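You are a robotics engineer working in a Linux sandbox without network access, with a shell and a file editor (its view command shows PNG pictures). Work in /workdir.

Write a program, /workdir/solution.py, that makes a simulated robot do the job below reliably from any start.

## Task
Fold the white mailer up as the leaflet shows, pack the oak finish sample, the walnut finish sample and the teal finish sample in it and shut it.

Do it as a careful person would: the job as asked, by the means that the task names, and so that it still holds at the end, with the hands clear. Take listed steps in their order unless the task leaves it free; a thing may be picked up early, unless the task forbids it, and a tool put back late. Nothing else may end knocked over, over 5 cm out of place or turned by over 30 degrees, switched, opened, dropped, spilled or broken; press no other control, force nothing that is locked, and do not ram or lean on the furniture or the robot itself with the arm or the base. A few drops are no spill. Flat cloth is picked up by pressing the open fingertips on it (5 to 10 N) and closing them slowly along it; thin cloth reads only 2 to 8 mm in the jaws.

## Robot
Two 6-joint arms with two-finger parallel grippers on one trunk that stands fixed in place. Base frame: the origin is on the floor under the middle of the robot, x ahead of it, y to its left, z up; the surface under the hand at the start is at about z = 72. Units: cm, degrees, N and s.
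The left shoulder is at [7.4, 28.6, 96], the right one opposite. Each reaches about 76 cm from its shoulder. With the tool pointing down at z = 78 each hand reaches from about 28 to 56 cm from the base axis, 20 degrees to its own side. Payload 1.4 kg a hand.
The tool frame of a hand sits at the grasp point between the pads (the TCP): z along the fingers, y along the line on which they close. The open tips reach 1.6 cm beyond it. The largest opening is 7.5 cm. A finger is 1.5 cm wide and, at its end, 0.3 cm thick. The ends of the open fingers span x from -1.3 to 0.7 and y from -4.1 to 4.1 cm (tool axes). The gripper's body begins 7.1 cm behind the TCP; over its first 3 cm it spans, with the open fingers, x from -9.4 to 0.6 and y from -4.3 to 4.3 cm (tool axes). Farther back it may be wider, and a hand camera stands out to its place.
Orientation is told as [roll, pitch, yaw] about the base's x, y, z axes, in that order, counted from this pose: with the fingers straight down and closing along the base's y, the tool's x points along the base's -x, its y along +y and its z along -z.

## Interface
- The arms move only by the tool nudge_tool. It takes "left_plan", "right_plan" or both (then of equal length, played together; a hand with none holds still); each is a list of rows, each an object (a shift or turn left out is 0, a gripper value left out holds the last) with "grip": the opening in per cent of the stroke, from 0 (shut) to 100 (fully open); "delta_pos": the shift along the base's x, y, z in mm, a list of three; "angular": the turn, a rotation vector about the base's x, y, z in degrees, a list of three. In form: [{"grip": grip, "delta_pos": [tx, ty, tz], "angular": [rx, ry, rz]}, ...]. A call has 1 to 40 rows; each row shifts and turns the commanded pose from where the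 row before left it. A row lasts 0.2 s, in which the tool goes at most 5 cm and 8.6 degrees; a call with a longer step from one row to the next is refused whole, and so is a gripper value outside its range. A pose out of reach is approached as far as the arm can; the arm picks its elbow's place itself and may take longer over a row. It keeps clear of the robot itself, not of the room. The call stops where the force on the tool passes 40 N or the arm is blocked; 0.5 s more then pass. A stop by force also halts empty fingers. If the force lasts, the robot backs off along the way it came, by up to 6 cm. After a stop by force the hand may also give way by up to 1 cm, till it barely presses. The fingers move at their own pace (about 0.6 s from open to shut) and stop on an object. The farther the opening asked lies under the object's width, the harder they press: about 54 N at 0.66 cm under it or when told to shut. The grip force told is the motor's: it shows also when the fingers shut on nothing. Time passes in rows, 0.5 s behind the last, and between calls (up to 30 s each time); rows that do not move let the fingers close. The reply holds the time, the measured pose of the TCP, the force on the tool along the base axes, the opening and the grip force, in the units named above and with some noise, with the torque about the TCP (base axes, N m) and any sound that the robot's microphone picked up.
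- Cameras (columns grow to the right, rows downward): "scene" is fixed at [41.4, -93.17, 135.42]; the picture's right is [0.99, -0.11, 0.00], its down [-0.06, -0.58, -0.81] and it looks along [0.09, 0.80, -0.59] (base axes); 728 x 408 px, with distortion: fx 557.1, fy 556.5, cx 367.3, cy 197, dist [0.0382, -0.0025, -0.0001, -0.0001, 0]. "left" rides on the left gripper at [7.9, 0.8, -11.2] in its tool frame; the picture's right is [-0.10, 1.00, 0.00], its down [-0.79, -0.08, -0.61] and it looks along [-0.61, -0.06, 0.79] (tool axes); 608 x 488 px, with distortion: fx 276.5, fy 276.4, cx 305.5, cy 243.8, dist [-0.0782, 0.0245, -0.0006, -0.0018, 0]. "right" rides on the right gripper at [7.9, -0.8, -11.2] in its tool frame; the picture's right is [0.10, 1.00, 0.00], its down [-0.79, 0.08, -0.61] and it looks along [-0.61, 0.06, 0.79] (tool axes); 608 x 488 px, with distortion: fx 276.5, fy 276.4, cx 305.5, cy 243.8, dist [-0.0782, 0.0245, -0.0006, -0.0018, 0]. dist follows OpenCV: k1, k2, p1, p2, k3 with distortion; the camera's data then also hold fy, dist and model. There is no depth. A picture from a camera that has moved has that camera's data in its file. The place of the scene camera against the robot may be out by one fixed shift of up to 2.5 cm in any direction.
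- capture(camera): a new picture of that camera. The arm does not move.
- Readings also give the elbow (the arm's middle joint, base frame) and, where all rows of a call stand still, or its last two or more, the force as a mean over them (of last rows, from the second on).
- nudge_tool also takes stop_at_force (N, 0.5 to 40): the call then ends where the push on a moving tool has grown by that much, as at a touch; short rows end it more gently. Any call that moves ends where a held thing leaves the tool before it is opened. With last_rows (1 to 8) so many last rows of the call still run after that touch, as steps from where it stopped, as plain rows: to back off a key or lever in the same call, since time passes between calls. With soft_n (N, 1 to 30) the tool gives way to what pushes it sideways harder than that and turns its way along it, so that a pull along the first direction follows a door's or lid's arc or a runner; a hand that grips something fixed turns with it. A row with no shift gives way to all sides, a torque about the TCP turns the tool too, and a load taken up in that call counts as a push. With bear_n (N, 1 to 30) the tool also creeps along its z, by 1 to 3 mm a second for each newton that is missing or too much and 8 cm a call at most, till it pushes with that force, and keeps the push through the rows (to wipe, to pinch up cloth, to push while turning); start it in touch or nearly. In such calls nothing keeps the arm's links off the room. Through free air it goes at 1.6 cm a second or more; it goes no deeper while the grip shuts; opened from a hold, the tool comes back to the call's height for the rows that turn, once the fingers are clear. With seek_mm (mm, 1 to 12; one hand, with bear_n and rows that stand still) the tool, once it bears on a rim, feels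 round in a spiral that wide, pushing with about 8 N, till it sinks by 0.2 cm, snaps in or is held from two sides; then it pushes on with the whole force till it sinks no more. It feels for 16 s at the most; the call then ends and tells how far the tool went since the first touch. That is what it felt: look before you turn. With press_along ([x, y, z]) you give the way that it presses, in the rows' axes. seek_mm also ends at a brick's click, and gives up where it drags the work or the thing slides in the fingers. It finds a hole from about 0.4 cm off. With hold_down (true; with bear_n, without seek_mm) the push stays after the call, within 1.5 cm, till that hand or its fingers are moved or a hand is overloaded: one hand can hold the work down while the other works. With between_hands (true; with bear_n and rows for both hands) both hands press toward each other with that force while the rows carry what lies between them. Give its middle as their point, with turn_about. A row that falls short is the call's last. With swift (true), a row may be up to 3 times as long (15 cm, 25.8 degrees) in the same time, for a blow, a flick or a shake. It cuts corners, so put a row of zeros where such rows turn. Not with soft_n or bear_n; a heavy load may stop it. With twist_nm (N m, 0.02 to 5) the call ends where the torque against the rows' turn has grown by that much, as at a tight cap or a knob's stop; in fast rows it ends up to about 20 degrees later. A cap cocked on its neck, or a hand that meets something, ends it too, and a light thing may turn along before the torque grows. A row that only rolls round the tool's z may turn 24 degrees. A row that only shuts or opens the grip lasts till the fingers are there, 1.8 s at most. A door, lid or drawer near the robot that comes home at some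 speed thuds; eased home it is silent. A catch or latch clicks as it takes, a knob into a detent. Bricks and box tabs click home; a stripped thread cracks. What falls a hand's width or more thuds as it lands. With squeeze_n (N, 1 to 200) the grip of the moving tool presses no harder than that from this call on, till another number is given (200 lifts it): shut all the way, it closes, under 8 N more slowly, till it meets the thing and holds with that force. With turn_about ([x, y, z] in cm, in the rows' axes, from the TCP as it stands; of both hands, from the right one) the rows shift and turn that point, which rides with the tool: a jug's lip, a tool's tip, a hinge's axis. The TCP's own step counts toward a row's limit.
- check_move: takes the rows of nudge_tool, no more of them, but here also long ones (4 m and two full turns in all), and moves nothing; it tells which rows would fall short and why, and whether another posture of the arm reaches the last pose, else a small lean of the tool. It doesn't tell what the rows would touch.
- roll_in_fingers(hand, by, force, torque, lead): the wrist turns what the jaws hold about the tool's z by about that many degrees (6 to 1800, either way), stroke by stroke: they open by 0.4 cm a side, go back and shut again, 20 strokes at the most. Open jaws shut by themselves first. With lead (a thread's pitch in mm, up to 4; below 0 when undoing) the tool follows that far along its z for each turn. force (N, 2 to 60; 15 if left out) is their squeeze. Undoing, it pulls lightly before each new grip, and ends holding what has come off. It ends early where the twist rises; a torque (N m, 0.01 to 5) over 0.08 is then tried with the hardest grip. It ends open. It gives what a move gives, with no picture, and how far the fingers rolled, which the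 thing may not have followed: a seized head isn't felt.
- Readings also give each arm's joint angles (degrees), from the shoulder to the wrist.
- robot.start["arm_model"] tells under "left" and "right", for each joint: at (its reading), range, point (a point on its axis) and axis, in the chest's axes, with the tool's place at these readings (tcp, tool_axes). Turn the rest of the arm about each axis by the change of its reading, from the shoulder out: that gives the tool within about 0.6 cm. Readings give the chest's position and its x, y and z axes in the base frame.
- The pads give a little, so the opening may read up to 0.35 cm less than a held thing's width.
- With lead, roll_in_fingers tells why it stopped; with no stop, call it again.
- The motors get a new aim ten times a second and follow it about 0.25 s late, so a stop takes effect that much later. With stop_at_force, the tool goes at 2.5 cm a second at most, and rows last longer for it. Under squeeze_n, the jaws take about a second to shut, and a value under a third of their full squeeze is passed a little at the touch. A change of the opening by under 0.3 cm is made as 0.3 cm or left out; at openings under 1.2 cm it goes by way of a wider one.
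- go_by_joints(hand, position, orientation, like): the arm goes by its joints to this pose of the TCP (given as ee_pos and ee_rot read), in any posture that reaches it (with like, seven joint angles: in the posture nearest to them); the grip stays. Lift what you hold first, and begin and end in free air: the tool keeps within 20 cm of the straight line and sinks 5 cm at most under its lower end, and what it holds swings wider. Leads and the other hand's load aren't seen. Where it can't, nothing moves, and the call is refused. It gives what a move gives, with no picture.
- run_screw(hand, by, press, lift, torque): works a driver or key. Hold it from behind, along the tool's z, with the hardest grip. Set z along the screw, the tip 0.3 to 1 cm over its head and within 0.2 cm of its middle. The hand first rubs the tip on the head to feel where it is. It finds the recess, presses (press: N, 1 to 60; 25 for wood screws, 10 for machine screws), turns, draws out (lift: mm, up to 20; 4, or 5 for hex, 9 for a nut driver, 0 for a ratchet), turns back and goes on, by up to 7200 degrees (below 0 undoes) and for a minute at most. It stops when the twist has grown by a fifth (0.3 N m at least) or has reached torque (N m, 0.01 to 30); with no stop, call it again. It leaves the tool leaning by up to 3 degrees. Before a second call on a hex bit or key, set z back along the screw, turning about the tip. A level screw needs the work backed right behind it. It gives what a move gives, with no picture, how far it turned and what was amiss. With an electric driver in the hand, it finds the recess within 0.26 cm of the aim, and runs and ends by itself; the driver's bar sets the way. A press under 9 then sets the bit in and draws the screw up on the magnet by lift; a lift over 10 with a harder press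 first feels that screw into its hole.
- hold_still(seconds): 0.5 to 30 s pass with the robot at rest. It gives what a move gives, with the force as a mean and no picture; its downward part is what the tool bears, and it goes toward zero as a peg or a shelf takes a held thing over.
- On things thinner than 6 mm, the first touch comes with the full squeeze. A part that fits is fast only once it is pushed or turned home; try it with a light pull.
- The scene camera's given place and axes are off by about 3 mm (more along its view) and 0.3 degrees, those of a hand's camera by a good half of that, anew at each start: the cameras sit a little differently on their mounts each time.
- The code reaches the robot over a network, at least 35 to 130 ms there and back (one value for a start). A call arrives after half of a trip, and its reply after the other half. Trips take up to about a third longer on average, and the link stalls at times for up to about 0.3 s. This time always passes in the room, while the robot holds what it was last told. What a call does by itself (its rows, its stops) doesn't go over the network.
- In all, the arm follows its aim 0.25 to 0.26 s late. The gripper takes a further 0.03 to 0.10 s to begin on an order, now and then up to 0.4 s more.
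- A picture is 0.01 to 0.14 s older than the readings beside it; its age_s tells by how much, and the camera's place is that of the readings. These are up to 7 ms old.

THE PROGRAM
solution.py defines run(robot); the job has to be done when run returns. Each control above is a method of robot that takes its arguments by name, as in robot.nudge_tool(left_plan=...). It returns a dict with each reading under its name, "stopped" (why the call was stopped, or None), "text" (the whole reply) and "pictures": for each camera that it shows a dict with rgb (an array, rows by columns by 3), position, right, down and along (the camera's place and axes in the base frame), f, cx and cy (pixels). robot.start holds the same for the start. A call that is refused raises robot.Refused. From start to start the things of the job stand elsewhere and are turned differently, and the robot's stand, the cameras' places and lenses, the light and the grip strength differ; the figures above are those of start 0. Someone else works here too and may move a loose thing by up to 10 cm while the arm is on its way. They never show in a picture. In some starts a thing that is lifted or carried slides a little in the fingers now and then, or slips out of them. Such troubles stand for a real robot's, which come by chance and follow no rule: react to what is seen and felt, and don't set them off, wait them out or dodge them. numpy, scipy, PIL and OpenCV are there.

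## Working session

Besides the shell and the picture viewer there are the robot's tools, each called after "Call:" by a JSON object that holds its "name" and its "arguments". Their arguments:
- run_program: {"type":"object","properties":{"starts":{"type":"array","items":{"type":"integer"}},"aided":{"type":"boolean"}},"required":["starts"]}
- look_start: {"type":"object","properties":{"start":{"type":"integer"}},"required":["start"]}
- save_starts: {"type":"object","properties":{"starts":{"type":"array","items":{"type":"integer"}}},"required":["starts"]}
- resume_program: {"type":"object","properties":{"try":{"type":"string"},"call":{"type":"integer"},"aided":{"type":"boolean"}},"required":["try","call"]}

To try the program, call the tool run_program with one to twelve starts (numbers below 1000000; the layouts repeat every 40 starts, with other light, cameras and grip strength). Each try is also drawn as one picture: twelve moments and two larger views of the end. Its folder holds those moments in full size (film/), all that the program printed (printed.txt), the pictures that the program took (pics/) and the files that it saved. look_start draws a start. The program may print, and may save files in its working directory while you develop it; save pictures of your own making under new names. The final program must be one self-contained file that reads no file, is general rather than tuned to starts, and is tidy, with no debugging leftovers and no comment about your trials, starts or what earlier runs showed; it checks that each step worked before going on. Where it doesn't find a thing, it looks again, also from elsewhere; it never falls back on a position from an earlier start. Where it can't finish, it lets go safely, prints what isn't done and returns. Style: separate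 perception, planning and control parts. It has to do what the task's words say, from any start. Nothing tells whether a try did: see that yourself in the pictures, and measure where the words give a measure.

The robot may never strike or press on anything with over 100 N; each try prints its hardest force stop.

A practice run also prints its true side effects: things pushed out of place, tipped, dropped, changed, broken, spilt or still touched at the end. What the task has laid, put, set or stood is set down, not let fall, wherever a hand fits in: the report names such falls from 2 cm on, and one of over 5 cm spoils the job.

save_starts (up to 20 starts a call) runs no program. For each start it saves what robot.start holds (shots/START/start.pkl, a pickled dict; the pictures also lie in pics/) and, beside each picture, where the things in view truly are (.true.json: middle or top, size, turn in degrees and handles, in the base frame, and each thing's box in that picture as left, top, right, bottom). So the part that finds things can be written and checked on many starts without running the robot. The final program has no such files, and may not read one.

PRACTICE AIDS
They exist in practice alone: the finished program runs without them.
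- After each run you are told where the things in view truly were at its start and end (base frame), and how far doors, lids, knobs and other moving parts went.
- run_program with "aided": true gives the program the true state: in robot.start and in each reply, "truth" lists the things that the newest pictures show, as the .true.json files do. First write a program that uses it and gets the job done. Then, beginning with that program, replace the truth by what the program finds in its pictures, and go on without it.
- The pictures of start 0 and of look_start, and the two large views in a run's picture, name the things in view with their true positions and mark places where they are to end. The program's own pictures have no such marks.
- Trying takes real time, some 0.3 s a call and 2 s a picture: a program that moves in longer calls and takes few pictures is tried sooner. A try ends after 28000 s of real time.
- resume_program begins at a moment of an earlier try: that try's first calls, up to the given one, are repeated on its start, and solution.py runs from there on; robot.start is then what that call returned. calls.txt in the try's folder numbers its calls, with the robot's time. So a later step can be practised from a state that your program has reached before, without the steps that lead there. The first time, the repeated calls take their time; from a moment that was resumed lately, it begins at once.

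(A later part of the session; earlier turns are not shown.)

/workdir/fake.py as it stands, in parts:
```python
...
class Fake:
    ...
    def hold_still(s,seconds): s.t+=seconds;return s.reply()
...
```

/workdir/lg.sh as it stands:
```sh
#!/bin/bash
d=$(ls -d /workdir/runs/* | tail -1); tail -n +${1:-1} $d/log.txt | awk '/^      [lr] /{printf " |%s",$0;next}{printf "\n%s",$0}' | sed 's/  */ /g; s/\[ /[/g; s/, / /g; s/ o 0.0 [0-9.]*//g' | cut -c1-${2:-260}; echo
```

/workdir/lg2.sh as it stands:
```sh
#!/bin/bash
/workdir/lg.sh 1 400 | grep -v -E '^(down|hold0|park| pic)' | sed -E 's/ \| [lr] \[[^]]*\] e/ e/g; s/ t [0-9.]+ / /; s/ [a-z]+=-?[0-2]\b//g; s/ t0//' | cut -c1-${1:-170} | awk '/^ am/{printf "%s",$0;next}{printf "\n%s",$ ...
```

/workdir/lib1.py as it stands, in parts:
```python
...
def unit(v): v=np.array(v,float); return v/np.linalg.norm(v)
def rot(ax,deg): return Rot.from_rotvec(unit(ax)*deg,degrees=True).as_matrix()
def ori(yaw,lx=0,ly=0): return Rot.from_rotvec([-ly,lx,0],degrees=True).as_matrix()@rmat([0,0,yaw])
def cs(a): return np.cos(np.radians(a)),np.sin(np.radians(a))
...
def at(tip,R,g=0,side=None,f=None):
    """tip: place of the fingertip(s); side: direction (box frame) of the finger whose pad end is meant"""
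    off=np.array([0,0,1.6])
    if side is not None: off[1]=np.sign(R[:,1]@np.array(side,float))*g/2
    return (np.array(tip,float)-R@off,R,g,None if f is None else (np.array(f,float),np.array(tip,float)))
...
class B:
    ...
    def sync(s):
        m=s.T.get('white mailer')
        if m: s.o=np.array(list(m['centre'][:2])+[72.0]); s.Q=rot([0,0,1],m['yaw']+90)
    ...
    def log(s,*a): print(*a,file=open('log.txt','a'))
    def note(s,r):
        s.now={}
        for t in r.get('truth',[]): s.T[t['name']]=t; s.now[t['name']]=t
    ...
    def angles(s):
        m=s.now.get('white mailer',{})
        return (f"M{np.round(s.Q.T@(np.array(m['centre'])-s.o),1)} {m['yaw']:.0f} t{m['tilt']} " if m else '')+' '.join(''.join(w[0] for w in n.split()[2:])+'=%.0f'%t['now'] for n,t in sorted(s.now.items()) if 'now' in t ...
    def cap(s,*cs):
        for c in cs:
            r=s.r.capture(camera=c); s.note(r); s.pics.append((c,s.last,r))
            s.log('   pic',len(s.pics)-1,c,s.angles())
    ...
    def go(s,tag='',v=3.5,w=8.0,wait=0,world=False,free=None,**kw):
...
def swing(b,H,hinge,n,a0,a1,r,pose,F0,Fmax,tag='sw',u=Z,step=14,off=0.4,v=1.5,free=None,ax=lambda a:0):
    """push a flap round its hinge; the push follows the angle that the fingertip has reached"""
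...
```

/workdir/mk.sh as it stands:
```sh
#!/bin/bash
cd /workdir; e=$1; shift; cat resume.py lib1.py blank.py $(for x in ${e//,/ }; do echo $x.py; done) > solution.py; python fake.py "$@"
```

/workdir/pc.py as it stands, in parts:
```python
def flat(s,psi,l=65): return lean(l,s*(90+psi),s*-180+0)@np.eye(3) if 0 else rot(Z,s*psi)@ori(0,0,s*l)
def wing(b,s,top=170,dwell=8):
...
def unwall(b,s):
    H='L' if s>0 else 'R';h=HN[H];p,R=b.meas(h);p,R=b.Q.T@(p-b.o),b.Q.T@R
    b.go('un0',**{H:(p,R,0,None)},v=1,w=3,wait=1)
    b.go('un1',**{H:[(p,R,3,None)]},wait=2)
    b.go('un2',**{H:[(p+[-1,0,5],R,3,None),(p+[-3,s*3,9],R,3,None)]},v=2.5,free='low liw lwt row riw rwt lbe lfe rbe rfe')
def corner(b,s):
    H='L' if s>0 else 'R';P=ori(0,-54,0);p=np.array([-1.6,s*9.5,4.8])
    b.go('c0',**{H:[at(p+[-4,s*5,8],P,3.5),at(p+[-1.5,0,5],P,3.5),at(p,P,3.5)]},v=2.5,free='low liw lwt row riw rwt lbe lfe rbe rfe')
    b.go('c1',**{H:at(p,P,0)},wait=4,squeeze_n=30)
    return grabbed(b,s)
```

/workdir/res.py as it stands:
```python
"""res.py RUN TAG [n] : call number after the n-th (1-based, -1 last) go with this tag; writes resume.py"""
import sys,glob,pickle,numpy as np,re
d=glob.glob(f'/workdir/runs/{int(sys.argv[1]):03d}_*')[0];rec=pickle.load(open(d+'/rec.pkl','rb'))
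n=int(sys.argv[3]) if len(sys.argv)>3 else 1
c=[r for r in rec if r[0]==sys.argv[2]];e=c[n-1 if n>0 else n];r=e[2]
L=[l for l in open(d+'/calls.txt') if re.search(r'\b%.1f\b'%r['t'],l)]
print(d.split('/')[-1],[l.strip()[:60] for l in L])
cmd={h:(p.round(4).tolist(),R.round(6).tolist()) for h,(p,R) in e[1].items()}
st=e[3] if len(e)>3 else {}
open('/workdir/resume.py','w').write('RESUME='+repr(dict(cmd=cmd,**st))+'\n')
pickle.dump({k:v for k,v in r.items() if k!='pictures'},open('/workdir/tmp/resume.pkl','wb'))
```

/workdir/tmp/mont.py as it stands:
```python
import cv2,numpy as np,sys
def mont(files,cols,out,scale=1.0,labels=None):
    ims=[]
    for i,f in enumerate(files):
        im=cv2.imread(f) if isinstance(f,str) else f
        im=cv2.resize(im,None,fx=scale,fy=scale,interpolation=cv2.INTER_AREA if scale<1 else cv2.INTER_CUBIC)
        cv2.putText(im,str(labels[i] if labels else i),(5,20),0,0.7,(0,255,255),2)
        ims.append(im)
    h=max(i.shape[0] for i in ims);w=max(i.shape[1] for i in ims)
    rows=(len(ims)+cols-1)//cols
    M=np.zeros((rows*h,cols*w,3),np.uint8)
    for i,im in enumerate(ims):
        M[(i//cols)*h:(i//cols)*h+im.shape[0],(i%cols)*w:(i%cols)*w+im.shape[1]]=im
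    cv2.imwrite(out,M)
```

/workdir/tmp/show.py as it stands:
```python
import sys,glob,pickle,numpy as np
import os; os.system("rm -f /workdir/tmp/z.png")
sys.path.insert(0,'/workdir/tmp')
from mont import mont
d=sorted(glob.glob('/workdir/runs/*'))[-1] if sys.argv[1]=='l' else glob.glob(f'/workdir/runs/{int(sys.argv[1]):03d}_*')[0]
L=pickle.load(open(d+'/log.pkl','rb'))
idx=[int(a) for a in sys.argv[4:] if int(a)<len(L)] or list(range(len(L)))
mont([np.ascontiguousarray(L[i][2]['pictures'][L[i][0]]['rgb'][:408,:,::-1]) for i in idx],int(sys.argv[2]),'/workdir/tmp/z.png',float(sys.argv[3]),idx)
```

Call:
{"name": "resume_program", "arguments": {"try": "055_start21", "call": 199, "aided": true}}

```text
start 21: the program ran to its end; ended at 404 s after 25 calls; force stops 0; side effects: sample mailer right side is still touched; sample mailer right inner is still touched; sample mailer left side is still touched; sample mailer left inner is still touched; sample mailer right roll is still touched; picture: runs/056_start21/film.png
truly, at the start (base frame, cm): white mailer middle [40.7, 5.3, 72.1], turned -67.0 degrees; oak finish sample middle [36.9, -24.5, 74.2], turned -94.0 degrees; white mailer inside top [41.0, 5.5, 72.3], turned -67.0 degrees; walnut finish sample middle [45.8, -25.0, 74.2], turned -94.0 degrees; teal finish sample middle [54.8, -25.6, 74.2], turned -94.0 degrees; white mailer front wall middle [32.5, 1.8, 72.1], turned to 0.0 degrees (shut 90.0, open 0.0); white mailer left front ear middle [27.9, 12.9, 72.1], turned to -0.0 degrees (shut 90.0, open 0.0); sample board middle [45.8, -25.0, 72.7], turned -94.0 degrees; white mailer right front ear middle [37.3, -9.2, 72.1], turned to -0.0 degrees (shut 90.0, open 0.0); white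 mailer left outer wall middle [35.5, 17.3, 72.1], turned to -0.0 degrees (shut 90.0, open 0.0); white mailer right inner wall middle [48.6, -13.3, 72.1], turned to 0.0 degrees (shut 90.0, open 0.0); white mailer left wall top middle [34.1, 20.6, 72.1], turned to 0.0 degrees (shut 90.0, open 0.0); white mailer right wall top middle [47.2, -10.0, 72.1], turned to 0.0 degrees (shut 90.0, open 0.0); white mailer right outer wall middle [45.8, -6.7, 72.1], turned to -0.0 degrees (shut 90.0, open 0.0); white mailer left inner wall middle [32.7, 23.9, 72.1], turned to 0.0 degrees (shut 90.0, open 0.0); white mailer back wall middle [48.9, 8.8, 72.1], turned to -0.0 degrees (shut 90.0, open 0.0)
truly, at the end (base frame, cm): white mailer middle [42.2, 11.7, 72.1], turned -85.0 degrees; walnut finish sample middle [45.8, -25.0, 74.2], turned -94.0 degrees; teal finish sample middle [54.8, -25.6, 74.2], turned -94.0 degrees; white mailer right outer wall middle [43.0, 2.0, 75.4], turned to 90.1 degrees (shut 90.0, open 0.0); white mailer right inner wall middle [42.9, 2.6, 75.5], turned to 92.0 degrees (shut 90.0, open 0.0); white mailer left wall top middle [41.4, 21.1, 78.7], turned to 82.6 degrees (shut 90.0, open 0.0); white mailer left front ear middle [38.2, 20.9, 75.3], turned to 90.0 degrees (shut 90.0, open 0.0); white mailer right wall top middle [43.0, 2.3, 78.7], turned to 88.5 degrees (shut 90.0, open 0.0); white mailer right front ear middle [39.8, 2.0, 75.3], turned to 89.6 degrees (shut 90.0, open 0.0); white mailer left outer wall middle [41.4, 21.5, 75.4], turned to 90.4 degrees (shut 90.0, open 0.0); white mailer left lid wing middle [45.0, 20.8, 84.2], turned to 88.6 degrees (shut 90.0, open 0.0); white mailer right lid wing middle [48.9, 1.2, 84.2], turned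 to 1.4 degrees (shut 90.0, open 0.0); white mailer front wall middle [36.5, 11.3, 75.4], turned to 89.3 degrees (shut 90.0, open 0.0); white mailer back wall middle [47.8, 12.2, 75.4], turned to 89.4 degrees (shut 90.0, open 0.0); white mailer lid middle [48.1, 12.2, 84.1], turned to -1.5 degrees (shut 90.0, open 0.0); white mailer tuck flap middle [48.4, 12.3, 92.5], turned to 0.0 degrees (shut 90.0, open 0.0)
truly, parts that move: white mailer front wall turns from 90 (shut) to 0 (open) degrees: 0 at the start, 0 to 89.3 on the way, 89.3 at the end; white mailer left front ear turns from 90 (shut) to 0 (open) degrees: -0 at the start, -0 to 90 on the way, 90 at the end; white mailer right front ear turns from 90 (shut) to 0 (open) degrees: -0 at the start, -0 to 89.8 on the way, 89.6 at the end; white mailer left outer wall turns from 90 (shut) to 0 (open) degrees: -0 at the start, -0 to 90.4 on the way, 90.4 at the end; white mailer right inner wall turns from 90 (shut) to 0 (open) degrees: 0 at the start, 0 to 92.1 on the way, 92 at the end; white mailer left wall top turns from 90 (shut) to 0 (open) degrees: 0 at the start, 0 to 98.2 on the way, 82.6 at the end; white mailer right wall top turns from 90 (shut) to 0 (open) degrees: 0 at the start, 0 to 88.5 on the way, 88.5 at the end; white mailer right outer wall turns from 90 (shut) to 0 (open) degrees: -0 at the start, -0 to 90.3 on the way, 90.1 at the end
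```

```bash
cd /workdir; cat > lg3.sh <<'E'
#!/bin/bash
/workdir/lg2.sh ${1:-330} | sed -E 's/ ([lr](be|fe|iw|ow|wt)|[fb]w)=(8[5-9]|9[0-5])\b//g'
E
chmod +x lg3.sh; ./lg3.sh; python tmp/show.py l 2 0.8 1 2 3 4
```

```text
hold M[0. 0. 0.1] -86 liw=98 llw=3 lwt=82 e [-1.9 0.8 -1.2] F [-5.2 -0.4 18.7] o 0.88 29.2
hold M[0.1 -0. 0.1] -86 liw=98 llw=3 lwt=82 e [-1.7 0.6 -1.1] F [-4.6 0.8 3.2] o 0.88 28.5
un0 M[0.1 -0. 0.2] -86 liw=98 llw=3 lwt=82 e [-0. -0. 0.] F [-0.3 0.5 -0.7] o 0.88 28.9
un1 M[0.1 -0. 0.2] -86 liw=97 llw=3 lwt=82 e [-0.1 -0. -0. ] F [0.5 0.5 0.1] o 2.99 0.1
un2 M[0.1 -0. 0.2] -86 liw=97 llw=3 lwt=82 e [0.1 -0.2 -0.1] F [0.4 -1.6 -1.0] o 2.99 0.1
w0 M[0.1 -0. 0.2] -86 liw=97 llw=3 lwt=82 e [-0.5 -0. -0.3] F [0.7 1.5 0.1]
llw M[0. 0.1 0.1] -85 liw=97 llw=19 lwt=82 l=6 e [-0. -0. -0.1] F [4.0 0.9 -1.2] am 25 rm 4.1 F 1.2
llw M[-0.1 0.1 0.1] -85 liw=97 llw=33 lwt=82 l=8 e [0.4 0.2 0. ] F [1.9 3.1 -0.2] am 44 rm 4.0 F 1.7
llw M[-0.1 0.1 0.2] -85 liw=97 llw=60 lwt=82 l=6 e [-0.1 0.1 0. ] F [1.1 2.7 -0.7] am 67 rm 4.1 F 1.8
llw M[-0.1 0.1 0.2] -85 liw=97 llw=87 lwt=82 e [-0.3 -0.1 -0. ] F [1.4 1.6 -1.1] am 94 rm 4.2 F 1.7
llw M[0. 0.1 0.2] -85 liw=97 llw=109 lwt=82 e [-0.3 -0. -0.1] F [-0.2 2.0 -0.6] am 116 rm 4.1 F 1.9
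llw M[0. 0.1 0.2] -85 liw=97 llw=127 lwt=82 e [-0.2 -0. 0.2] F [-0.6 2.3 0.8] am 139 rm 3.9 F 2.1
llw M[0. 0.1 0.2] -85 liw=97 llw=145 lwt=82 l=-4 e [0.2 0.1 0.6] F [-1.3 -0.2 -1.5] am 167 rm 3.6 F 1.9
llw M[0. 0.1 0.2] -85 liw=97 llw=150 lwt=82 l=-4 e [0.2 0.2 0.5] F [-0.5 0.9 1.2] am 173 rm 3.8 F 1.7
dwell M[0. 0.1 0.2] -85 liw=97 llw=149 lwt=82 l=-4
w1 M[0. 0.1 0.1] -85 liw=97 llw=89 lwt=82 e [-0.4 -0. -0. ] F [-1.0 0.0 0.6]
w2 M[0. 0.1 0.1] -85 liw=97 llw=89 lwt=82 e [-0.4 0.2 -0.3] F [-0.6 -0.7 0.1]
c0 M[0. 0. 0.1] -85 liw=97 llw=89 lwt=82 e [-0.2 -0.1 0.1] F [-0.8 0.0 0.4] o 3.49 0.1
c1 M[-0. -0.1 0.1] -85 liw=98 llw=89 lwt=83 e [-0.1 0.2 -0. ] F [-0.8 2.3 1.1] o 0.9 35.4
hold M[-0. -0.1 0.1] -85 liw=98 llw=89 lwt=83 e [-0.1 0.1 -0. ] F [1.8 0.9 7.8] o 0.88 34.3
```

View /workdir/tmp/z.png

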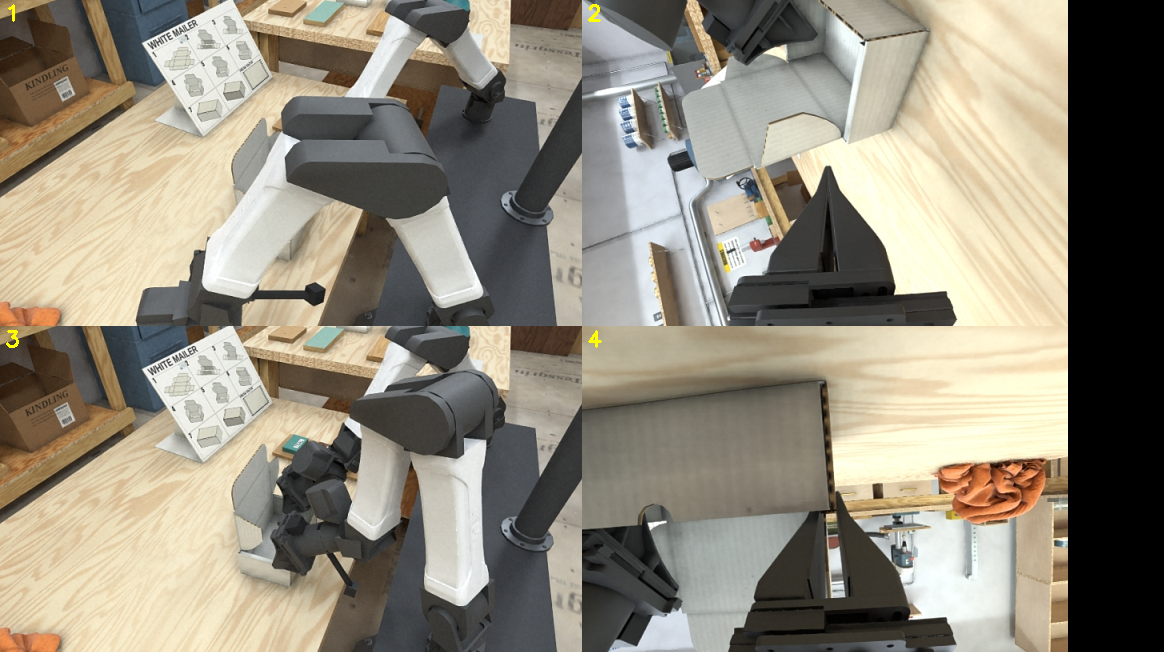

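```bash
cd /workdir
python res.py 056 hold 3
cat >> pc.py <<'E'
def frame(z,x): z=unit(z);x=unit(x-z*(x@z));return np.column_stack([x,np.cross(z,x),z])
def sample(b,name,level):
    t=b.T[name+' finish sample'];c=np.array(t['centre']);yaw=t['yaw']%180;R=rot(Z,yaw)@ori(0,-32,0)
    p=np.array([c[0],c[1],73.9])
    b.go('p0',R=[at(p+12*Z,R,7.3),at(p+3*Z,R,7.3)],world=True)
    b.cap('right')
    b.go('p1',R=at(p,R,7.3),world=True,v=1.5,wait=1)
    b.go('p2',R=at(p,R,0),world=True,wait=4,squeeze_n=25)
    b.go('p3',R=at(p+9*Z,R,0),world=True)
    P=ori(0,-32,0);q=np.array([0.7,-1.5,0.3+1.6*level+0.5])
    b.go('p4',R=[at([-2,-16,10],ori(30,-25,-10),0),at([0,-1.5,10],P,0),at(q+1.2*Z,P,0)],free='')
    b.go('p5',R=at(q,P,0,f=-2*Z),v=0.7,wait=1)
    b.go('p6',R=at(q,P,6.8),wait=3)
    b.go('p7',R=[at([0,-1.5,10],P,6.8),at([-2,-16,11],ori(30,-25,-10),7)],free='')
    b.log(name,b.T[name+' finish sample'])
def tuck(b):
    C=np.array([5.65,0,17.65]);U=lambda a:-X*cs(a)[1]+Z*cs(a)[0]
    def pose(a,be=45): c,s=cs(be);z=-c*U(a)+s*Y;return frame(z,-U(a))
    W=lambda a,g,d=0:at(C+2.8*U(a)-5*Y-d*pose(a)[:,2],pose(a),g)
    b.go('t0',R=[at([0,-18,22],pose(10),4),W(0,4,7),W(0,4)],v=2.5,free='tuck')
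    b.go('t1',R=W(0,0),wait=4,squeeze_n=10)
    for a in (30,60,90): b.go('t2',R=[W(a-20,0),W(a-10,0),W(a,0)],w=5,free='tuck')
    b.go('t2',R=W(102,0),w=5,wait=10,free='tuck')
    b.go('t3',R=[W(80,0),W(70,3),W(70,3,6)],w=6,free='tuck')
    b.A['tuck']=55
    P=lambda a:pose(np.interp(a,[50,150],[65,80]),np.interp(a,[50,150],[40,25]))
    b.go('t4',R=[at(C+[-7,-7,5.5],P(50)),at(C+[-2.6,-3,5],P(50))],free='')
    swing(b,'R',C-3*Y,Z,45,170,4.2,P,1.5,5,'tuck',u=-X,off=0.5,step=22,free='tuck lid')
    b.note(b.r.hold_still(seconds=6));b.log('dwell',b.angles());b.A['tuck']=88
    b.go('t5',R=[at(C-3*Y+4.4*U(a),P(a)) for a in (140,115,90)]+[at(C+[-8,-6,1],P(90))],v=2.5,free='tuck')
E
cat > e13.py <<'E'
def main(b):
    b.A=dict(fw=90,bw=90,rbe=90,rfe=90,row=90,rwt=90,riw=90,lbe=90,lfe=90,low=90,lwt=90,liw=90,llw=89)
    unwall(b,-1)
    b.go('away',R=at([-2,-18,12],ori(30,-25,-10),7))
    b.cap('scene','right')
    for i,n in enumerate(('oak','walnut','teal')): sample(b,n,i)
    b.cap('scene','right')
    b.go('w',R=at([0,-22,13],flat(-1,12)))
    wing(b,-1)
    tuck(b)
    b.cap('scene','right')
E
./mk.sh pb,pc,e13 21 -v | grep -v -E '^   (p[1-3567]|rlw)'
```

```text
056_start21 ['222 403.2 s nudge_tool']
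   un0 ik0.0 arms 5.7 root m5 plat 8.5 x13 low 0.5 cam  r[ 50  46 107 -15 122  32] lim56
   un1 ik0.0 arms 6.0 m5 m5 plat 10.9 cam low 1.7 cam  r[ 50  46 107 -15 122  32] lim56
   un2 ik0.0 arms 5.6 m5 m5 plat 7.9 cam low 3.4 cam card 2.1 r.f1 fw r[ 49  26 116  -4 122  32] lim55
   away ik0.0 arms 12.2 m5 m5 plat 8.2 cam low 12.1 cam  r[ 35  24 106  23  94  -1] lim59
   p0 ik0.0 arms 16.8 root root plat 13.6 x13 low 9.3 cam  r[ -1  24 126  28  58 -86] lim32
!! p4 ik0.0 arms 0.7 f2 rail plat 9.9 cam low 6.4 cam card 1.1 r.root lid r[ 52  60  69  28 113  42] lim47
!! p5 ik0.0 arms 0.0 root m5 plat 9.8 cam low 4.8 cam  r[ 52  62  70  27 112  42] lim56
!! p6 ik0.0 arms 0.4 root m5 plat 10.2 cam low 5.2 cam  r[ 52  61  69  26 113  42] lim57
!! p7 ik0.0 arms 0.0 root f1 plat 10.0 cam low 8.3 cam card 1.4 r.root lid r[ 38  27 104  22  95   2] lim48
   p0 ik0.0 arms 15.2 root root plat 14.6 cam low 9.3 cam  r[ -1  39 100  40  58 -87] lim31
!! p4 ik0.0 arms 0.7 f2 rail plat 10.0 cam low 8.0 cam card 1.1 r.root lid r[ 52  58  68  30 113  42] lim46
!! p5 ik0.0 arms 0.9 f2 rail plat 9.8 cam low 6.2 cam  r[ 52  60  69  29 112  42] lim58
!! p6 ik0.0 arms 0.3 f2 root plat 10.2 cam low 6.8 cam  r[ 52  59  69  29 113  42] lim59
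!! p7 ik0.0 arms 0.0 root f1 plat 10.0 cam low 9.3 cam card 1.4 r.root lid r[ 38  27 104  22  95   2] lim48
   p0 ik0.0 arms 15.2 root root plat 15.4 cam low 9.3 cam  r[ -2  58  65  56  58 -87] lim15
!! p4 ik0.0 arms 0.7 f2 rail plat 10.2 cam low 9.6 cam card 1.1 r.root lid r[ 52  56  68  33 113  42] lim34
!! p5 ik0.0 arms 0.8 f2 rail plat 9.8 cam low 7.8 cam  r[ 52  58  69  32 112  42] lim55
!! p6 ik0.0 arms 0.1 f2 root plat 10.2 cam low 8.4 cam  r[ 52  58  68  31 113  42] lim57
!! p7 ik0.0 arms 0.0 f2 f1 plat 10.0 cam low 11.4 cam card 1.3 r.root tuck r[ 38  27 104  22  95   2] lim48
   w ik0.0 arms 14.9 root root plat 13.5 cam low 12.8 rail  r[  4  40 106  12  27  25] lim25
   w0 ik0.0 arms 19.4 root f1 plat 19.3 cam low 12.0 rail card 1.6 r.f2 rlw r[15 55 80  5 33 44] lim26
   w1 ik0.0 arms 7.1 m5 cam plat 12.4 cam low 12.0 rail card 1.6 r.f1 lid r[ 19  40 115 -29  46  63] lim28
   w2 ik0.0 arms 17.9 root f1 plat 13.3 cam low 12.9 rail card 7.0 r.f1 lid r[ 12  30 127 -26  40  56] lim38
   t0 ik0.0 arms 10.7 root f1 plat 13.6 cam low 14.3 rail card 3.0 r.f2 lid r[ 33  53  43  59  51 -54] lim15
   t1 ik0.0 arms 11.9 root f1 plat 30.9 x13 low 21.2 cam  r[ 33  53  43  59  51 -54] lim29
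   t2 ik0.0 arms 9.5 m5 rail plat 22.9 x13 low 19.7 cam card 2.3 r.f1 lid r[ 38  27  97   8  67 -59] lim40
   t2 ik0.0 arms 7.6 m5 root plat 15.6 x13 low 17.7 cam card 2.3 r.f1 lid r[ 44  25 125 -39  81 -71] lim47
   t2 ik0.0 arms 7.6 m5 root plat 6.8 m4 low 13.3 rail card 1.1 r.f1 rlw r[ 47  47 131 -88  87 -90] lim0
!! t2 ik9.7 arms 7.9 root root plat 5.6 m4 low 5.2 rail card 0.2 r.f1 rlw r[ 46  59 129 -88  86 -98] lim0
!! t3 ik5.1 arms 7.5 m5 root plat 6.1 m4 low 8.9 rail card 0.1 r.f1 rlw r[ 44  19 144 -59  83 -77] lim0
   t4 ik0.0 arms 4.4 m5 root plat 10.0 x13 low 19.9 rail card 1.4 r.f1 tuck r[ 50  23 121 -35  92 -73] lim35
   tuck ik0.0 arms 3.8 m5 root plat 11.8 x13 low 18.3 rail card 5.5 r.f1 rlw r[ 52  28 125 -44  97 -74] lim44
   tuck ik0.0 arms 3.3 m5 root plat 10.5 x13 low 16.4 rail card 4.6 r.f1 rlw r[ 55  32 126 -51 103 -75] lim37
   tuck ik0.0 arms 3.3 m5 rail plat 8.8 m4 low 14.4 rail card 3.9 r.f1 rlw r[ 56  38 125 -58 109 -77] lim30
   tuck ik0.0 arms 3.4 m5 rail plat 7.0 m4 low 12.6 rail card 3.5 r.f1 rlw r[ 57  44 122 -64 113 -79] lim24
   tuck ik0.0 arms 1.7 root root plat 6.3 m4 low 11.2 rail card 3.1 r.f2 rlw r[ 57  49 118 -67 116 -81] lim21
!! tuck ik0.0 arms 1.3 root root plat 6.8 m4 low 10.7 rail card 2.7 r.f2 rlw r[ 56  51 116 -67 115 -81] lim21
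   t5 ik0.0 arms 2.6 root root plat 6.5 m4 low 11.6 rail card 2.4 r.f2 lid r[ 56  25 138 -56 105 -75] lim22
time 109
```

```bash
cd /workdir; python - <<'E'
s=open('pc.py').read()
s=s.replace("ori(0,-32,0)","ori(0,-35,0)").replace("q=np.array([0.7,-1.5,","q=np.array([0.7,-1,").replace("[0,-1.5,10]","[-0.5,-1,10]")
s=s.replace("for a in (30,60,90): b.go","for a in (30,58): b.go").replace("R=W(102,0),w=5,wait=10","R=[W(70,0),W(85,0)],w=5,wait=10").replace("R=[W(80,0),W(70,3),W(70,3,6)]","R=[W(62,0),W(52,3),W(52,3,6)]")
s=s.replace("b.A['tuck']=55","b.A['tuck']=48").replace("np.interp(a,[50,150],[65,80]),np.interp(a,[50,150],[40,25])","np.interp(a,[50,150],[65,75]),36").replace("at(C+[-7,-7,5.5],P(50)),at(C+[-2.6,-3,5],P(50))","at(C+[-7,-7,6.5],P(50)),at(C+[-2.4,-3.5,5.2],P(50))").replace("C-3*Y","C-3.5*Y")
open('pc.py','w').write(s)
E
python res.py 056 w2
cat > e13.py <<'E'
def main(b):
    b.A=dict(fw=90,bw=90,rbe=90,rfe=90,row=90,rwt=90,riw=90,lbe=90,lfe=90,low=90,lwt=90,liw=90,llw=89)
    b.go('look',L=at([-3,21,14],flat(1,25,50)))
    unwall(b,-1)
    b.go('away',R=at([-2,-18,12],ori(30,-25,-10),7))
    b.cap('left');b.sync()
    for i,n in enumerate(('oak','walnut','teal')): sample(b,n,i)
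    b.cap('left');b.sync()
    hd=corner(b,1)
    b.go('hold',L=hd(10),v=1,w=3,wait=2)
    b.go('w',R=at([0,-22,13],flat(-1,12)))
    wing(b,-1)
    tuck(b)
    b.cap('scene','right')
E
./mk.sh pb,pc,e13 21
```

```text
056_start21 ['217 394.0 s nudge_tool']
!! un2 ik0.0 arms 23.3 f2 m5 plat 3.9 cam low 2.5 cam card 0.0 r.f1 base r[ 50  29 121   3 119  32] lim54
!! c0 ik0.0 arms 13.5 rail root plat 1.2 cam low 2.9 cam card 0.4 l.f2 fw l[ 25  23 157 -50 114  19] lim10
time 114
```

Call:
{"name": "resume_program", "arguments": {"try": "056_start21", "call": 217, "aided": true}}

```text
start 21: the program crashed; ended at 403 s after 6 calls; force stops 0; side effects: none; picture: runs/057_start21/film.png
truly, at the start (base frame, cm): white mailer middle [40.7, 5.3, 72.1], turned -67.0 degrees; oak finish sample middle [36.9, -24.5, 74.2], turned -94.0 degrees; white mailer inside top [41.0, 5.5, 72.3], turned -67.0 degrees; walnut finish sample middle [45.8, -25.0, 74.2], turned -94.0 degrees; teal finish sample middle [54.8, -25.6, 74.2], turned -94.0 degrees; white mailer front wall middle [32.5, 1.8, 72.1], turned to 0.0 degrees (shut 90.0, open 0.0); white mailer left front ear middle [27.9, 12.9, 72.1], turned to -0.0 degrees (shut 90.0, open 0.0); sample board middle [45.8, -25.0, 72.7], turned -94.0 degrees; white mailer right front ear middle [37.3, -9.2, 72.1], turned to -0.0 degrees (shut 90.0, open 0.0); white mailer left outer wall middle [35.5, 17.3, 72.1], turned to -0.0 degrees (shut 90.0, open 0.0); white mailer right inner wall middle [48.6, -13.3, 72.1], turned to 0.0 degrees (shut 90.0, open 0.0); white mailer left wall top middle [34.1, 20.6, 72.1], turned to 0.0 degrees (shut 90.0, open 0.0); white mailer right wall top middle [47.2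, -10.0, 72.1], turned to 0.0 degrees (shut 90.0, open 0.0); white mailer right outer wall middle [45.8, -6.7, 72.1], turned to -0.0 degrees (shut 90.0, open 0.0); white mailer left inner wall middle [32.7, 23.9, 72.1], turned to 0.0 degrees (shut 90.0, open 0.0); white mailer back wall middle [48.9, 8.8, 72.1], turned to -0.0 degrees (shut 90.0, open 0.0)
truly, at the end (base frame, cm): white mailer middle [42.0, 11.4, 72.1], turned -84.0 degrees; white mailer inside top [42.4, 11.4, 72.3], turned -84.0 degrees; walnut finish sample middle [45.8, -25.0, 74.2], turned -94.0 degrees; teal finish sample middle [54.8, -25.6, 74.2], turned -94.0 degrees; white mailer right wall top middle [43.0, 1.9, 78.7], turned to 87.3 degrees (shut 90.0, open 0.0); white mailer right lid wing middle [48.9, 0.9, 84.2], turned to 1.4 degrees (shut 90.0, open 0.0); white mailer right outer wall middle [43.0, 1.6, 75.4], turned to 89.6 degrees (shut 90.0, open 0.0); white mailer right inner wall middle [42.9, 2.3, 75.5], turned to 92.1 degrees (shut 90.0, open 0.0); white mailer right back ear middle [46.1, 2.2, 75.3], turned to 89.5 degrees (shut 90.0, open 0.0); white mailer left lid wing middle [44.6, 20.5, 84.2], turned to 88.5 degrees (shut 90.0, open 0.0); white mailer left wall top middle [41.1, 20.9, 78.7], turned to 82.3 degrees (shut 90.0, open 0.0); white mailer left outer wall middle [41.0, 21.2, 75.4], turned to 89.6 degrees (shut 90.0, open 0.0); white mailer left inner wall middle [41.1, 20.5, 75.5], turned to 97.0 degrees (shut 90.0, open 0.0); white mailer left back ear middle [44.2, 21.2, 75.3], turned to 89.5 degrees (shut 90.0, open 0.0); white mailer lid middle [47.9, 12.0, 84.1], turned to -1.3 degrees (shut 90.0, open 0.0); white mailer front wall middle [36.4, 10.8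, 75.4], turned to 89.3 degrees (shut 90.0, open 0.0)
truly, parts that move: white mailer front wall turns from 90 (shut) to 0 (open) degrees: 0 at the start, 0 to 89.3 on the way, 89.3 at the end; white mailer left front ear turns from 90 (shut) to 0 (open) degrees: -0 at the start, -0 to 89.6 on the way, 89.5 at the end; white mailer right front ear turns from 90 (shut) to 0 (open) degrees: -0 at the start, -0 to 89.8 on the way, 89.5 at the end; white mailer left outer wall turns from 90 (shut) to 0 (open) degrees: -0 at the start, -0 to 90.1 on the way, 89.6 at the end; white mailer right inner wall turns from 90 (shut) to 0 (open) degrees: 0 at the start, 0 to 92.1 on the way, 92.1 at the end; white mailer left wall top turns from 90 (shut) to 0 (open) degrees: 0 at the start, 0 to 82.5 on the way, 82.3 at the end; white mailer right wall top turns from 90 (shut) to 0 (open) degrees: 0 at the start, 0 to 88.5 on the way, 87.3 at the end; white mailer right outer wall turns from 90 (shut) to 0 (open) degrees: -0 at the start, -0 to 90.3 on the way, 89.6 at the end
Traceback (most recent call last):
  File "solution.py", line 110, in run
    try: main(b)
         ~~~~^^^
  File "solution.py", line 380, in main
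    for i,n in enumerate(('oak','walnut','teal')): sample(b,n,i)
                                                   ~~~~~~^^^^^^^
  File "solution.py", line 346, in sample
    t=b.T[name+' finish sample'];c=np.array(t['centre']);yaw=t['yaw']%180;R=rot(Z,yaw)@ori(0,-35,0)
      ~~~^^^^^^^^^^^^^^^^^^^^^^^
KeyError: 'oak finish sample'
```

```bash
cd /workdir; ./lg3.sh 230 | sed -E 's/ liw=9[0-9]//; s/ lwt=8[0-9]//' | grep -v -E '^(p0|p3|p7|un|rlw)'; python tmp/show.py l 3 0.7 0 1 3 4 5 6
```

```text
look M[0. 0.1 0.1] -85 llw=89 e [-0.4 -0.2 -0.1] F [0.2 -0.3 0.0]
away M[-0.2 -0.3 0.1] -84 llw=88 e [0.2 -0.1 0.1] F [-0.9 0.2 -0.4] o 6.98 0.0
```

View /workdir/tmp/z.png

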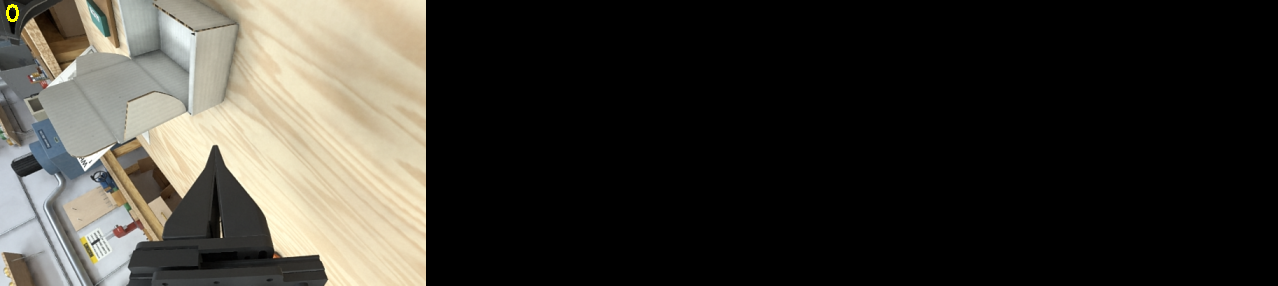

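```bash
cd /workdir; python - <<'E'
s=open('pc.py').read()
s=s.replace("t=b.T[name+' finish sample'];c=np.array(t['centre']);yaw=t['yaw']%180;","c=[(36.9,-24.5),(45.8,-25),(54.8,-25.6)][level];yaw=86;").replace("b.T[name+' finish sample'])","b.now.get(name+' finish sample'))")
s=s.replace("    b.log(name,","    b.cap('left');b.log(name,")
open('pc.py','w').write(s)
E
./mk.sh pb,pc,e13 21 >/dev/null
```

```text
(no output)
```

Call:
{"name": "resume_program", "arguments": {"try": "056_start21", "call": 217, "aided": true}}

```text
start 21: the program ran to its end; ended at 523 s after 68 calls; force stops 0; side effects: sample mailer flap is still touched; sample mailer left side is still touched; sample mailer left inner is still touched; picture: runs/058_start21/film.png
truly, at the start (base frame, cm): white mailer middle [40.7, 5.3, 72.1], turned -67.0 degrees; oak finish sample middle [36.9, -24.5, 74.2], turned -94.0 degrees; white mailer inside top [41.0, 5.5, 72.3], turned -67.0 degrees; walnut finish sample middle [45.8, -25.0, 74.2], turned -94.0 degrees; teal finish sample middle [54.8, -25.6, 74.2], turned -94.0 degrees; white mailer front wall middle [32.5, 1.8, 72.1], turned to 0.0 degrees (shut 90.0, open 0.0); white mailer left front ear middle [27.9, 12.9, 72.1], turned to -0.0 degrees (shut 90.0, open 0.0); sample board middle [45.8, -25.0, 72.7], turned -94.0 degrees; white mailer right front ear middle [37.3, -9.2, 72.1], turned to -0.0 degrees (shut 90.0, open 0.0); white mailer left outer wall middle [35.5, 17.3, 72.1], turned to -0.0 degrees (shut 90.0, open 0.0); white mailer right inner wall middle [48.6, -13.3, 72.1], turned to 0.0 degrees (shut 90.0, open 0.0); white mailer left wall top middle [34.1, 20.6, 72.1], turned to 0.0 degrees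 (shut 90.0, open 0.0); white mailer right wall top middle [47.2, -10.0, 72.1], turned to 0.0 degrees (shut 90.0, open 0.0); white mailer right outer wall middle [45.8, -6.7, 72.1], turned to -0.0 degrees (shut 90.0, open 0.0); white mailer left inner wall middle [32.7, 23.9, 72.1], turned to 0.0 degrees (shut 90.0, open 0.0); white mailer back wall middle [48.9, 8.8, 72.1], turned to -0.0 degrees (shut 90.0, open 0.0)
truly, at the end (base frame, cm): white mailer middle [42.5, 12.0, 72.1], turned -83.0 degrees; oak finish sample middle [44.0, 10.3, 73.1], turned -173.0 degrees; white mailer inside top [42.9, 12.1, 72.3], turned -83.0 degrees; walnut finish sample middle [43.7, 10.4, 74.7], turned -173.0 degrees; teal finish sample middle [54.6, -25.8, 74.2], turned -100.0 degrees; white mailer left wall top middle [41.4, 21.5, 78.7], turned to 83.0 degrees (shut 90.0, open 0.0); white mailer left front ear middle [38.2, 21.1, 75.3], turned to 89.5 degrees (shut 90.0, open 0.0); white mailer left inner wall middle [41.4, 21.2, 75.5], turned to 97.3 degrees (shut 90.0, open 0.0); white mailer left outer wall middle [41.3, 21.8, 75.4], turned to 89.7 degrees (shut 90.0, open 0.0); white mailer tuck flap middle [42.4, 12.0, 90.2], turned to 55.1 degrees (shut 90.0, open 0.0); white mailer left lid wing middle [43.2, 21.0, 83.3], turned to 88.5 degrees (shut 90.0, open 0.0); white mailer left back ear middle [44.4, 21.9, 75.2], turned to 89.5 degrees (shut 90.0, open 0.0); white mailer front wall middle [36.8, 11.4, 75.4], turned to 89.5 degrees (shut 90.0, open 0.0); white mailer right lid wing middle [46.5, 1.8, 83.6], turned to 34.4 degrees (shut 90.0, open 0.0); white mailer lid middle [46.5, 12.5, 83.9], turned to 14.2 degrees (shut 90.0, open 0.0); white mailer right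 wall top middle [43.6, 2.6, 78.7], turned to 87.1 degrees (shut 90.0, open 0.0)
truly, parts that move: white mailer front wall turns from 90 (shut) to 0 (open) degrees: 0 at the start, 0 to 89.5 on the way, 89.5 at the end; white mailer left front ear turns from 90 (shut) to 0 (open) degrees: -0 at the start, -0 to 89.5 on the way, 89.5 at the end; white mailer right front ear turns from 90 (shut) to 0 (open) degrees: -0 at the start, -0 to 89.6 on the way, 89.5 at the end; white mailer left outer wall turns from 90 (shut) to 0 (open) degrees: -0 at the start, -0 to 90.4 on the way, 89.7 at the end; white mailer right inner wall turns from 90 (shut) to 0 (open) degrees: 0 at the start, 0 to 92.2 on the way, 92.2 at the end; white mailer left wall top turns from 90 (shut) to 0 (open) degrees: 0 at the start, 0 to 83.1 on the way, 83 at the end; white mailer right wall top turns from 90 (shut) to 0 (open) degrees: 0 at the start, 0 to 88.5 on the way, 87.1 at the end; white mailer right outer wall turns from 90 (shut) to 0 (open) degrees: -0 at the start, -0 to 90 on the way, 89.6 at the end
```

```bash
cd /workdir; ./lg3.sh 230 | sed -E 's/ liw=9[0-9]//; s/ lwt=8[0-9]//' | grep -v -E '^(p0|p3|p7|un|rlw)'; python tmp/show.py l 3 0.7 1 2 5 7 8 9
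```

```text
look M[0. 0.1 0.1] -85 llw=89 e [-0.3 -0.1 -0.1] F [2.2 1.0 -0.9]
away M[-0.1 0. 0.1] -85 llw=88 e [0. -0. 0.] F [-1.4 -2.0 -0.2] o 6.98 0.1
p1 M[0. 0. 0.1] -85 llw=88 e [0.2 -0.3 0.2] F [0.3 0.2 0.7] o 7.27 0.0
p2 M[0. 0. 0.1] -85 llw=88 e [0.2 -0.2 0.1] F [0.4 -0.7 -1.0] o 5.18 22.7
p4 M[0.1 -0. 0.1] -85 e [-0.3 -0.2 -0.1] F [-2.2 -2.1 -0.8] o 5.18 21.7
p5 M[0.1 -0. 0.1] -85 e [-0.1 0.1 0.9] F [-1.2 -0.4 5.1] o 5.17 21.2
p6 M[0.1 0.1 0.1] -85 e [0. 0.2 0.7] F [0.1 -0.7 0.5] o 6.77 0.1
oak {'name': 'oak finish sample' 'centre': [43.5 9.9 73.1] 'size': [8.0 5.2 1.6] 'yaw': -175.0 'tilt': 0 'foot_top_z': [72.3 73.9]}
p1 M[0.1 0.1 0.1] -85 llw=88 e [0.2 -0.3 0.3] F [-0.2 0.0 -0.6] o 7.06 0.1
p2 M[0.1 0.1 0.1] -85 llw=88 e [0.2 -0.2 0.1] F [0.0 0.2 1.1] o 5.18 21.9
p4 M[0.1 0.1 0.1] -85 e [-0.4 -0.3 0.1] F [-0.2 -0.7 0.8] o 5.18 22.1
p5 M[0.1 0.1 0.1] -85 e [-0.2 0.1 0.8] F [-1.6 -1.1 5.1] o 5.17 20.9
p6 M[0.1 0.1 0.1] -85 e [-0.1 0. 0.2] F [-0.3 -0.1 0.6] o 6.77 0.1
walnut {'name': 'walnut finish sample' 'centre': [43.2 9.9 74.7] 'size': [8.0 5.2 1.6] 'yaw': -175.0 'tilt': 0 'foot_top_z': [73.9 75.5]}
p1 M[0.1 0.1 0.1] -85 llw=88 e [0.3 -0.1 0.2] F [-0.7 0.0 0.9] o 7.07 0.2
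p2 M[0.1 0.1 0.1] -85 llw=88 e [0.3 -0. 0.2] F [1.5 0.0 1.9] o 5.18 21.9
p4 M[0.1 0.1 0.1] -85 e [-0.1 -0. 0. ] F [-0.9 -0.9 -0.4]
p5 M[0.1 0.1 0.1] -85 e [-0.2 -0. 0.6] F [-1.2 -0.8 3.9]
p6 M[0.1 0.1 0.1] -85 e [-0. 0.1 0.1] F [-0.5 -0.3 -0.2] o 6.82 0.1
teal {'name': 'teal finish sample' 'centre': [54.6 -25.8 74.2] 'size': [8.0 5.2 1.6] 'yaw': -100.0 'tilt': 0 'foot_top_z': [73.4 75.0]}
c0 M[0. 0. 0.1] -85 llw=88 e [-0.2 0.1 0.1] F [-1.2 0.2 0.9] o 3.49 0.2
c1 M[-0. -0.2 0.2] -85 llw=88 e [-0.1 0.2 0. ] F [0.0 -1.2 0.0] o 0.88 28.3
hold M[0.1 -0.2 0.2] -85 llw=88 e [-0.1 0.1 -0.1] F [0.7 -0.8 9.6] o 0.88 28.2
w M[0.1 -0.2 0.1] -85 llw=88 e [-0. 0. 0.1] F [-1.5 0.9 0.8] o 2.02 0.1
w0 M[0.1 -0.2 0.1] -85 llw=88 e [-0. 0.2 0.2] F [1.4 0.1 -0.1] o 0.07 0.2
dwell M[0.7 1.2 0.5] -81 t2 llw=88 l=4 rlw=62
w1 M[0.3 1. 0.1] -83 llw=88 rlw=43 e [0. 0.1 0.1] F [-0.1 -0.2 -0.1] o 0.07 0.1
w2 M[0.3 1. 0.1] -83 llw=88 rlw=34 e [0.2 0.2 -0.3] F [1.1 0.6 -1.2] o 0.07 0.1
t0 M[0.3 1. 0.1] -83 llw=88 rlw=34 e [0.2 -0.2 0.3] F [-3.2 -1.9 -0.1] o 4.0 0.0
t1 M[0.3 1. 0.2] -83 llw=88 rlw=34 tf=-5 e [0.2 -0.1 0.1] F [1.0 -0.5 0.1] o 0.27 19.6
t2 M[0.3 1. 0.1] -83 llw=88 l=4 rlw=34 tf=20 e [-0. -0.1 0.7] F [1.3 -1.7 4.4] o 0.29 19.6
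t2 M[0.3 1. 0.1] -83 llw=88 rlw=34 tf=56 e [0.6 -0.3 1.2] F [-1.4 -3.0 4.0] o 0.23 58.8
t2 M[0.4 1. 0.1] -83 llw=88 rlw=34 tf=85 e [0.5 -0.5 1.6] F [-0.6 -2.6 3.1] o 0.27 11.6
t3 M[0.4 1. 0.1] -83 llw=88 rlw=34 tf=46 e [0.3 0. 0.1] F [1.9 0.9 -0.5] o 3.01 0.2
t4 M[0.4 1. 0.1] -83 llw=88 rlw=34 tf=43 e [-0.4 0.1 -0.1] F [-1.1 -2.4 0.1] o 1.12 0.0
tuck M[0.5 0.8 0.1] -82 llw=88 l=-3 rlw=34 tf=71 e [0.2 0.2 1.2] F [-0.7 -0.7 4.1] o 0.23 25.4 am 52 rm 4.8 F 3.0
tuck M[0.5 0.8 0.1] -82 llw=88 l=-4 rlw=34 tf=74 e [0.3 0.3 1.5] F [-0.3 -2.7 3.4] o 0.23 25.8 am 54 rm 4.5 F 4.9
tuck M[0.5 0.8 0.1] -82 llw=88 l=-5 rlw=34 tf=76 e [0.2 0.3 1.5] F [-0.6 -3.2 6.9] o 0.25 26.7 am 55 rm 4.3 F 5.0
tuck M[0.5 0.8 0.1] -82 llw=88 l=-5 rlw=34 tf=76 e [0.2 0.3 1.5] F [-1.2 -3.7 7.6] o 0.25 26.4 am 55 rm 4.3 F 5.0
dwell M[0.5 0.8 0.1] -82 llw=88 l=-5 rlw=34 tf=76
t5 M[0.3 0.2 0.1] -83 llw=88 l=14 rlw=34 tf=55 e [0.3 1.6 1.7] F [1.6 6.4 0.0] o 0.25 26.3
```

View /workdir/tmp/z.png

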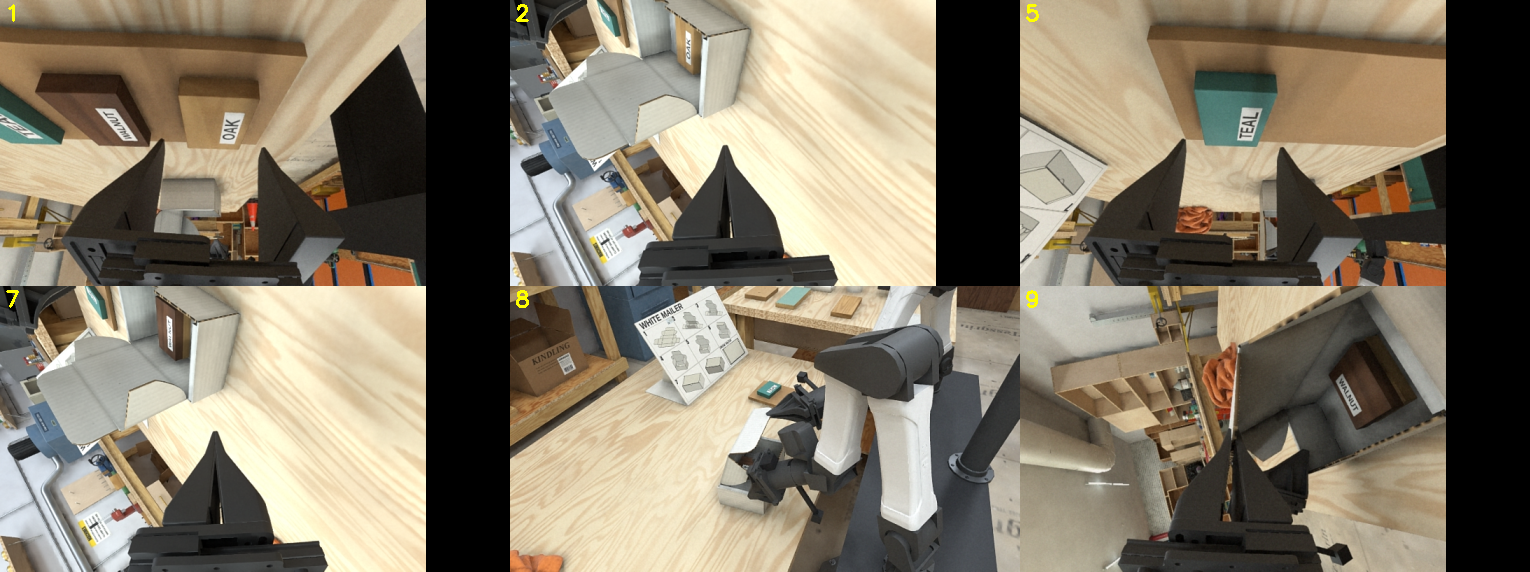

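```bash
cd /workdir; ./lg3.sh 230 | sed -E 's/ liw=9[0-9]//; s/ lwt=8[0-9]//' | grep -E '^(rlw|p3)'; grep -A1 -E '^(t3|t4|tuck)' runs/058_start21/log.txt | grep '^      r'
```

```text
p3 M[0. 0. 0.1] -85 llw=88 e [-0.3 -0.1 -0.1] F [-0.4 0.8 -1.3] o 5.18 22.6
p3 M[0.1 0.1 0.1] -85 llw=88 e [0.1 -0.1 -0.3] F [-0.6 -0.3 -1.1] o 5.18 22.2
p3 M[0.1 0.1 0.1] -85 llw=88 stopped in row 3 (right hand): the held thing left the tool; the commanded pose is now the measured one e [-0. -0.1 -0.3] F [1.4 -1.0 -0.2] o 1.49 0.1
p3 M[0.1 0.1 0.1] -85 llw=88 e [0. -0. -0.1] F [0.4 -0.5 -0.2]
rlw M[-0. -0.3 0.1] -85 llw=88 rlw=12 e [0. 0.1 -0.5] F [3.0 1.3 -1.1] o 0.07 0.1 am 25 rm 4.0 F 1.2
rlw M[-0.1 -0.3 0.2] -85 llw=88 rlw=21 e [0.8 -0.5 -0.4] F [3.3 -1.6 0.4] o 0.07 0.3 am 38 rm 4.1 F 2.3
rlw M[-0.1 -0.3 0.2] -86 llw=88 l=7 rlw=34 e [0.6 -0. 0.2] F [2.6 -1.4 -0.5] o 0.07 0.0 am 58 rm 3.6 F 2.6
rlw M[-0.1 -0.3 0.2] -86 llw=88 l=10 rlw=41 e [1.3 -0.3 0.6] F [3.5 -2.3 1.2] o 0.07 0.1 am 73 rm 3.2 F 3.3
rlw M[-0.1 -0.3 0.2] -86 llw=88 l=13 rlw=37 e [2.2 -0.7 1.2] F [3.8 -2.8 1.6] o 0.07 0.1 am 90 rm 2.6 F 3.5
rlw M[0.1 0.2 0.4] -84 t2 llw=88 l=12 rlw=42 e [3.3 -1.4 1.8] F [3.4 -5.6 1.5] o 0.07 0.2 am 119 rm 2.0 F 3.3
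rlw M[0.7 1.1 0.5] -80 t2 llw=88 l=4 rlw=62 e [3.4 -2.1 2.2] F [2.5 -7.1 2.8] o 0.07 0.0 am 189 rm 1.9 F 1.5
      r [ 0.4 -9.2 22.1] e [0.3 0.  0.1] F [1.9, 0.9, -0.5] o 3.01 0.2
      r [ 2.8 -3.4 22.8] e [-0.4  0.1 -0.1] F [-1.1, -2.4, 0.1] o 1.12 0.0
      r [ 2.2 -3.3 21. ] e [0.2 0.2 1.2] F [-0.7, -0.7, 4.1] o 0.23 25.4
      r [ 2.3 -3.2 20.7] e [0.3 0.3 1.5] F [-0.3, -2.7, 3.4] o 0.23 25.8
      r [ 2.4 -3.2 20.5] e [0.2 0.3 1.5] F [-0.6, -3.2, 6.9] o 0.25 26.7
      r [ 2.5 -3.2 20.5] e [0.2 0.3 1.5] F [-1.2, -3.7, 7.6] o 0.25 26.4
```

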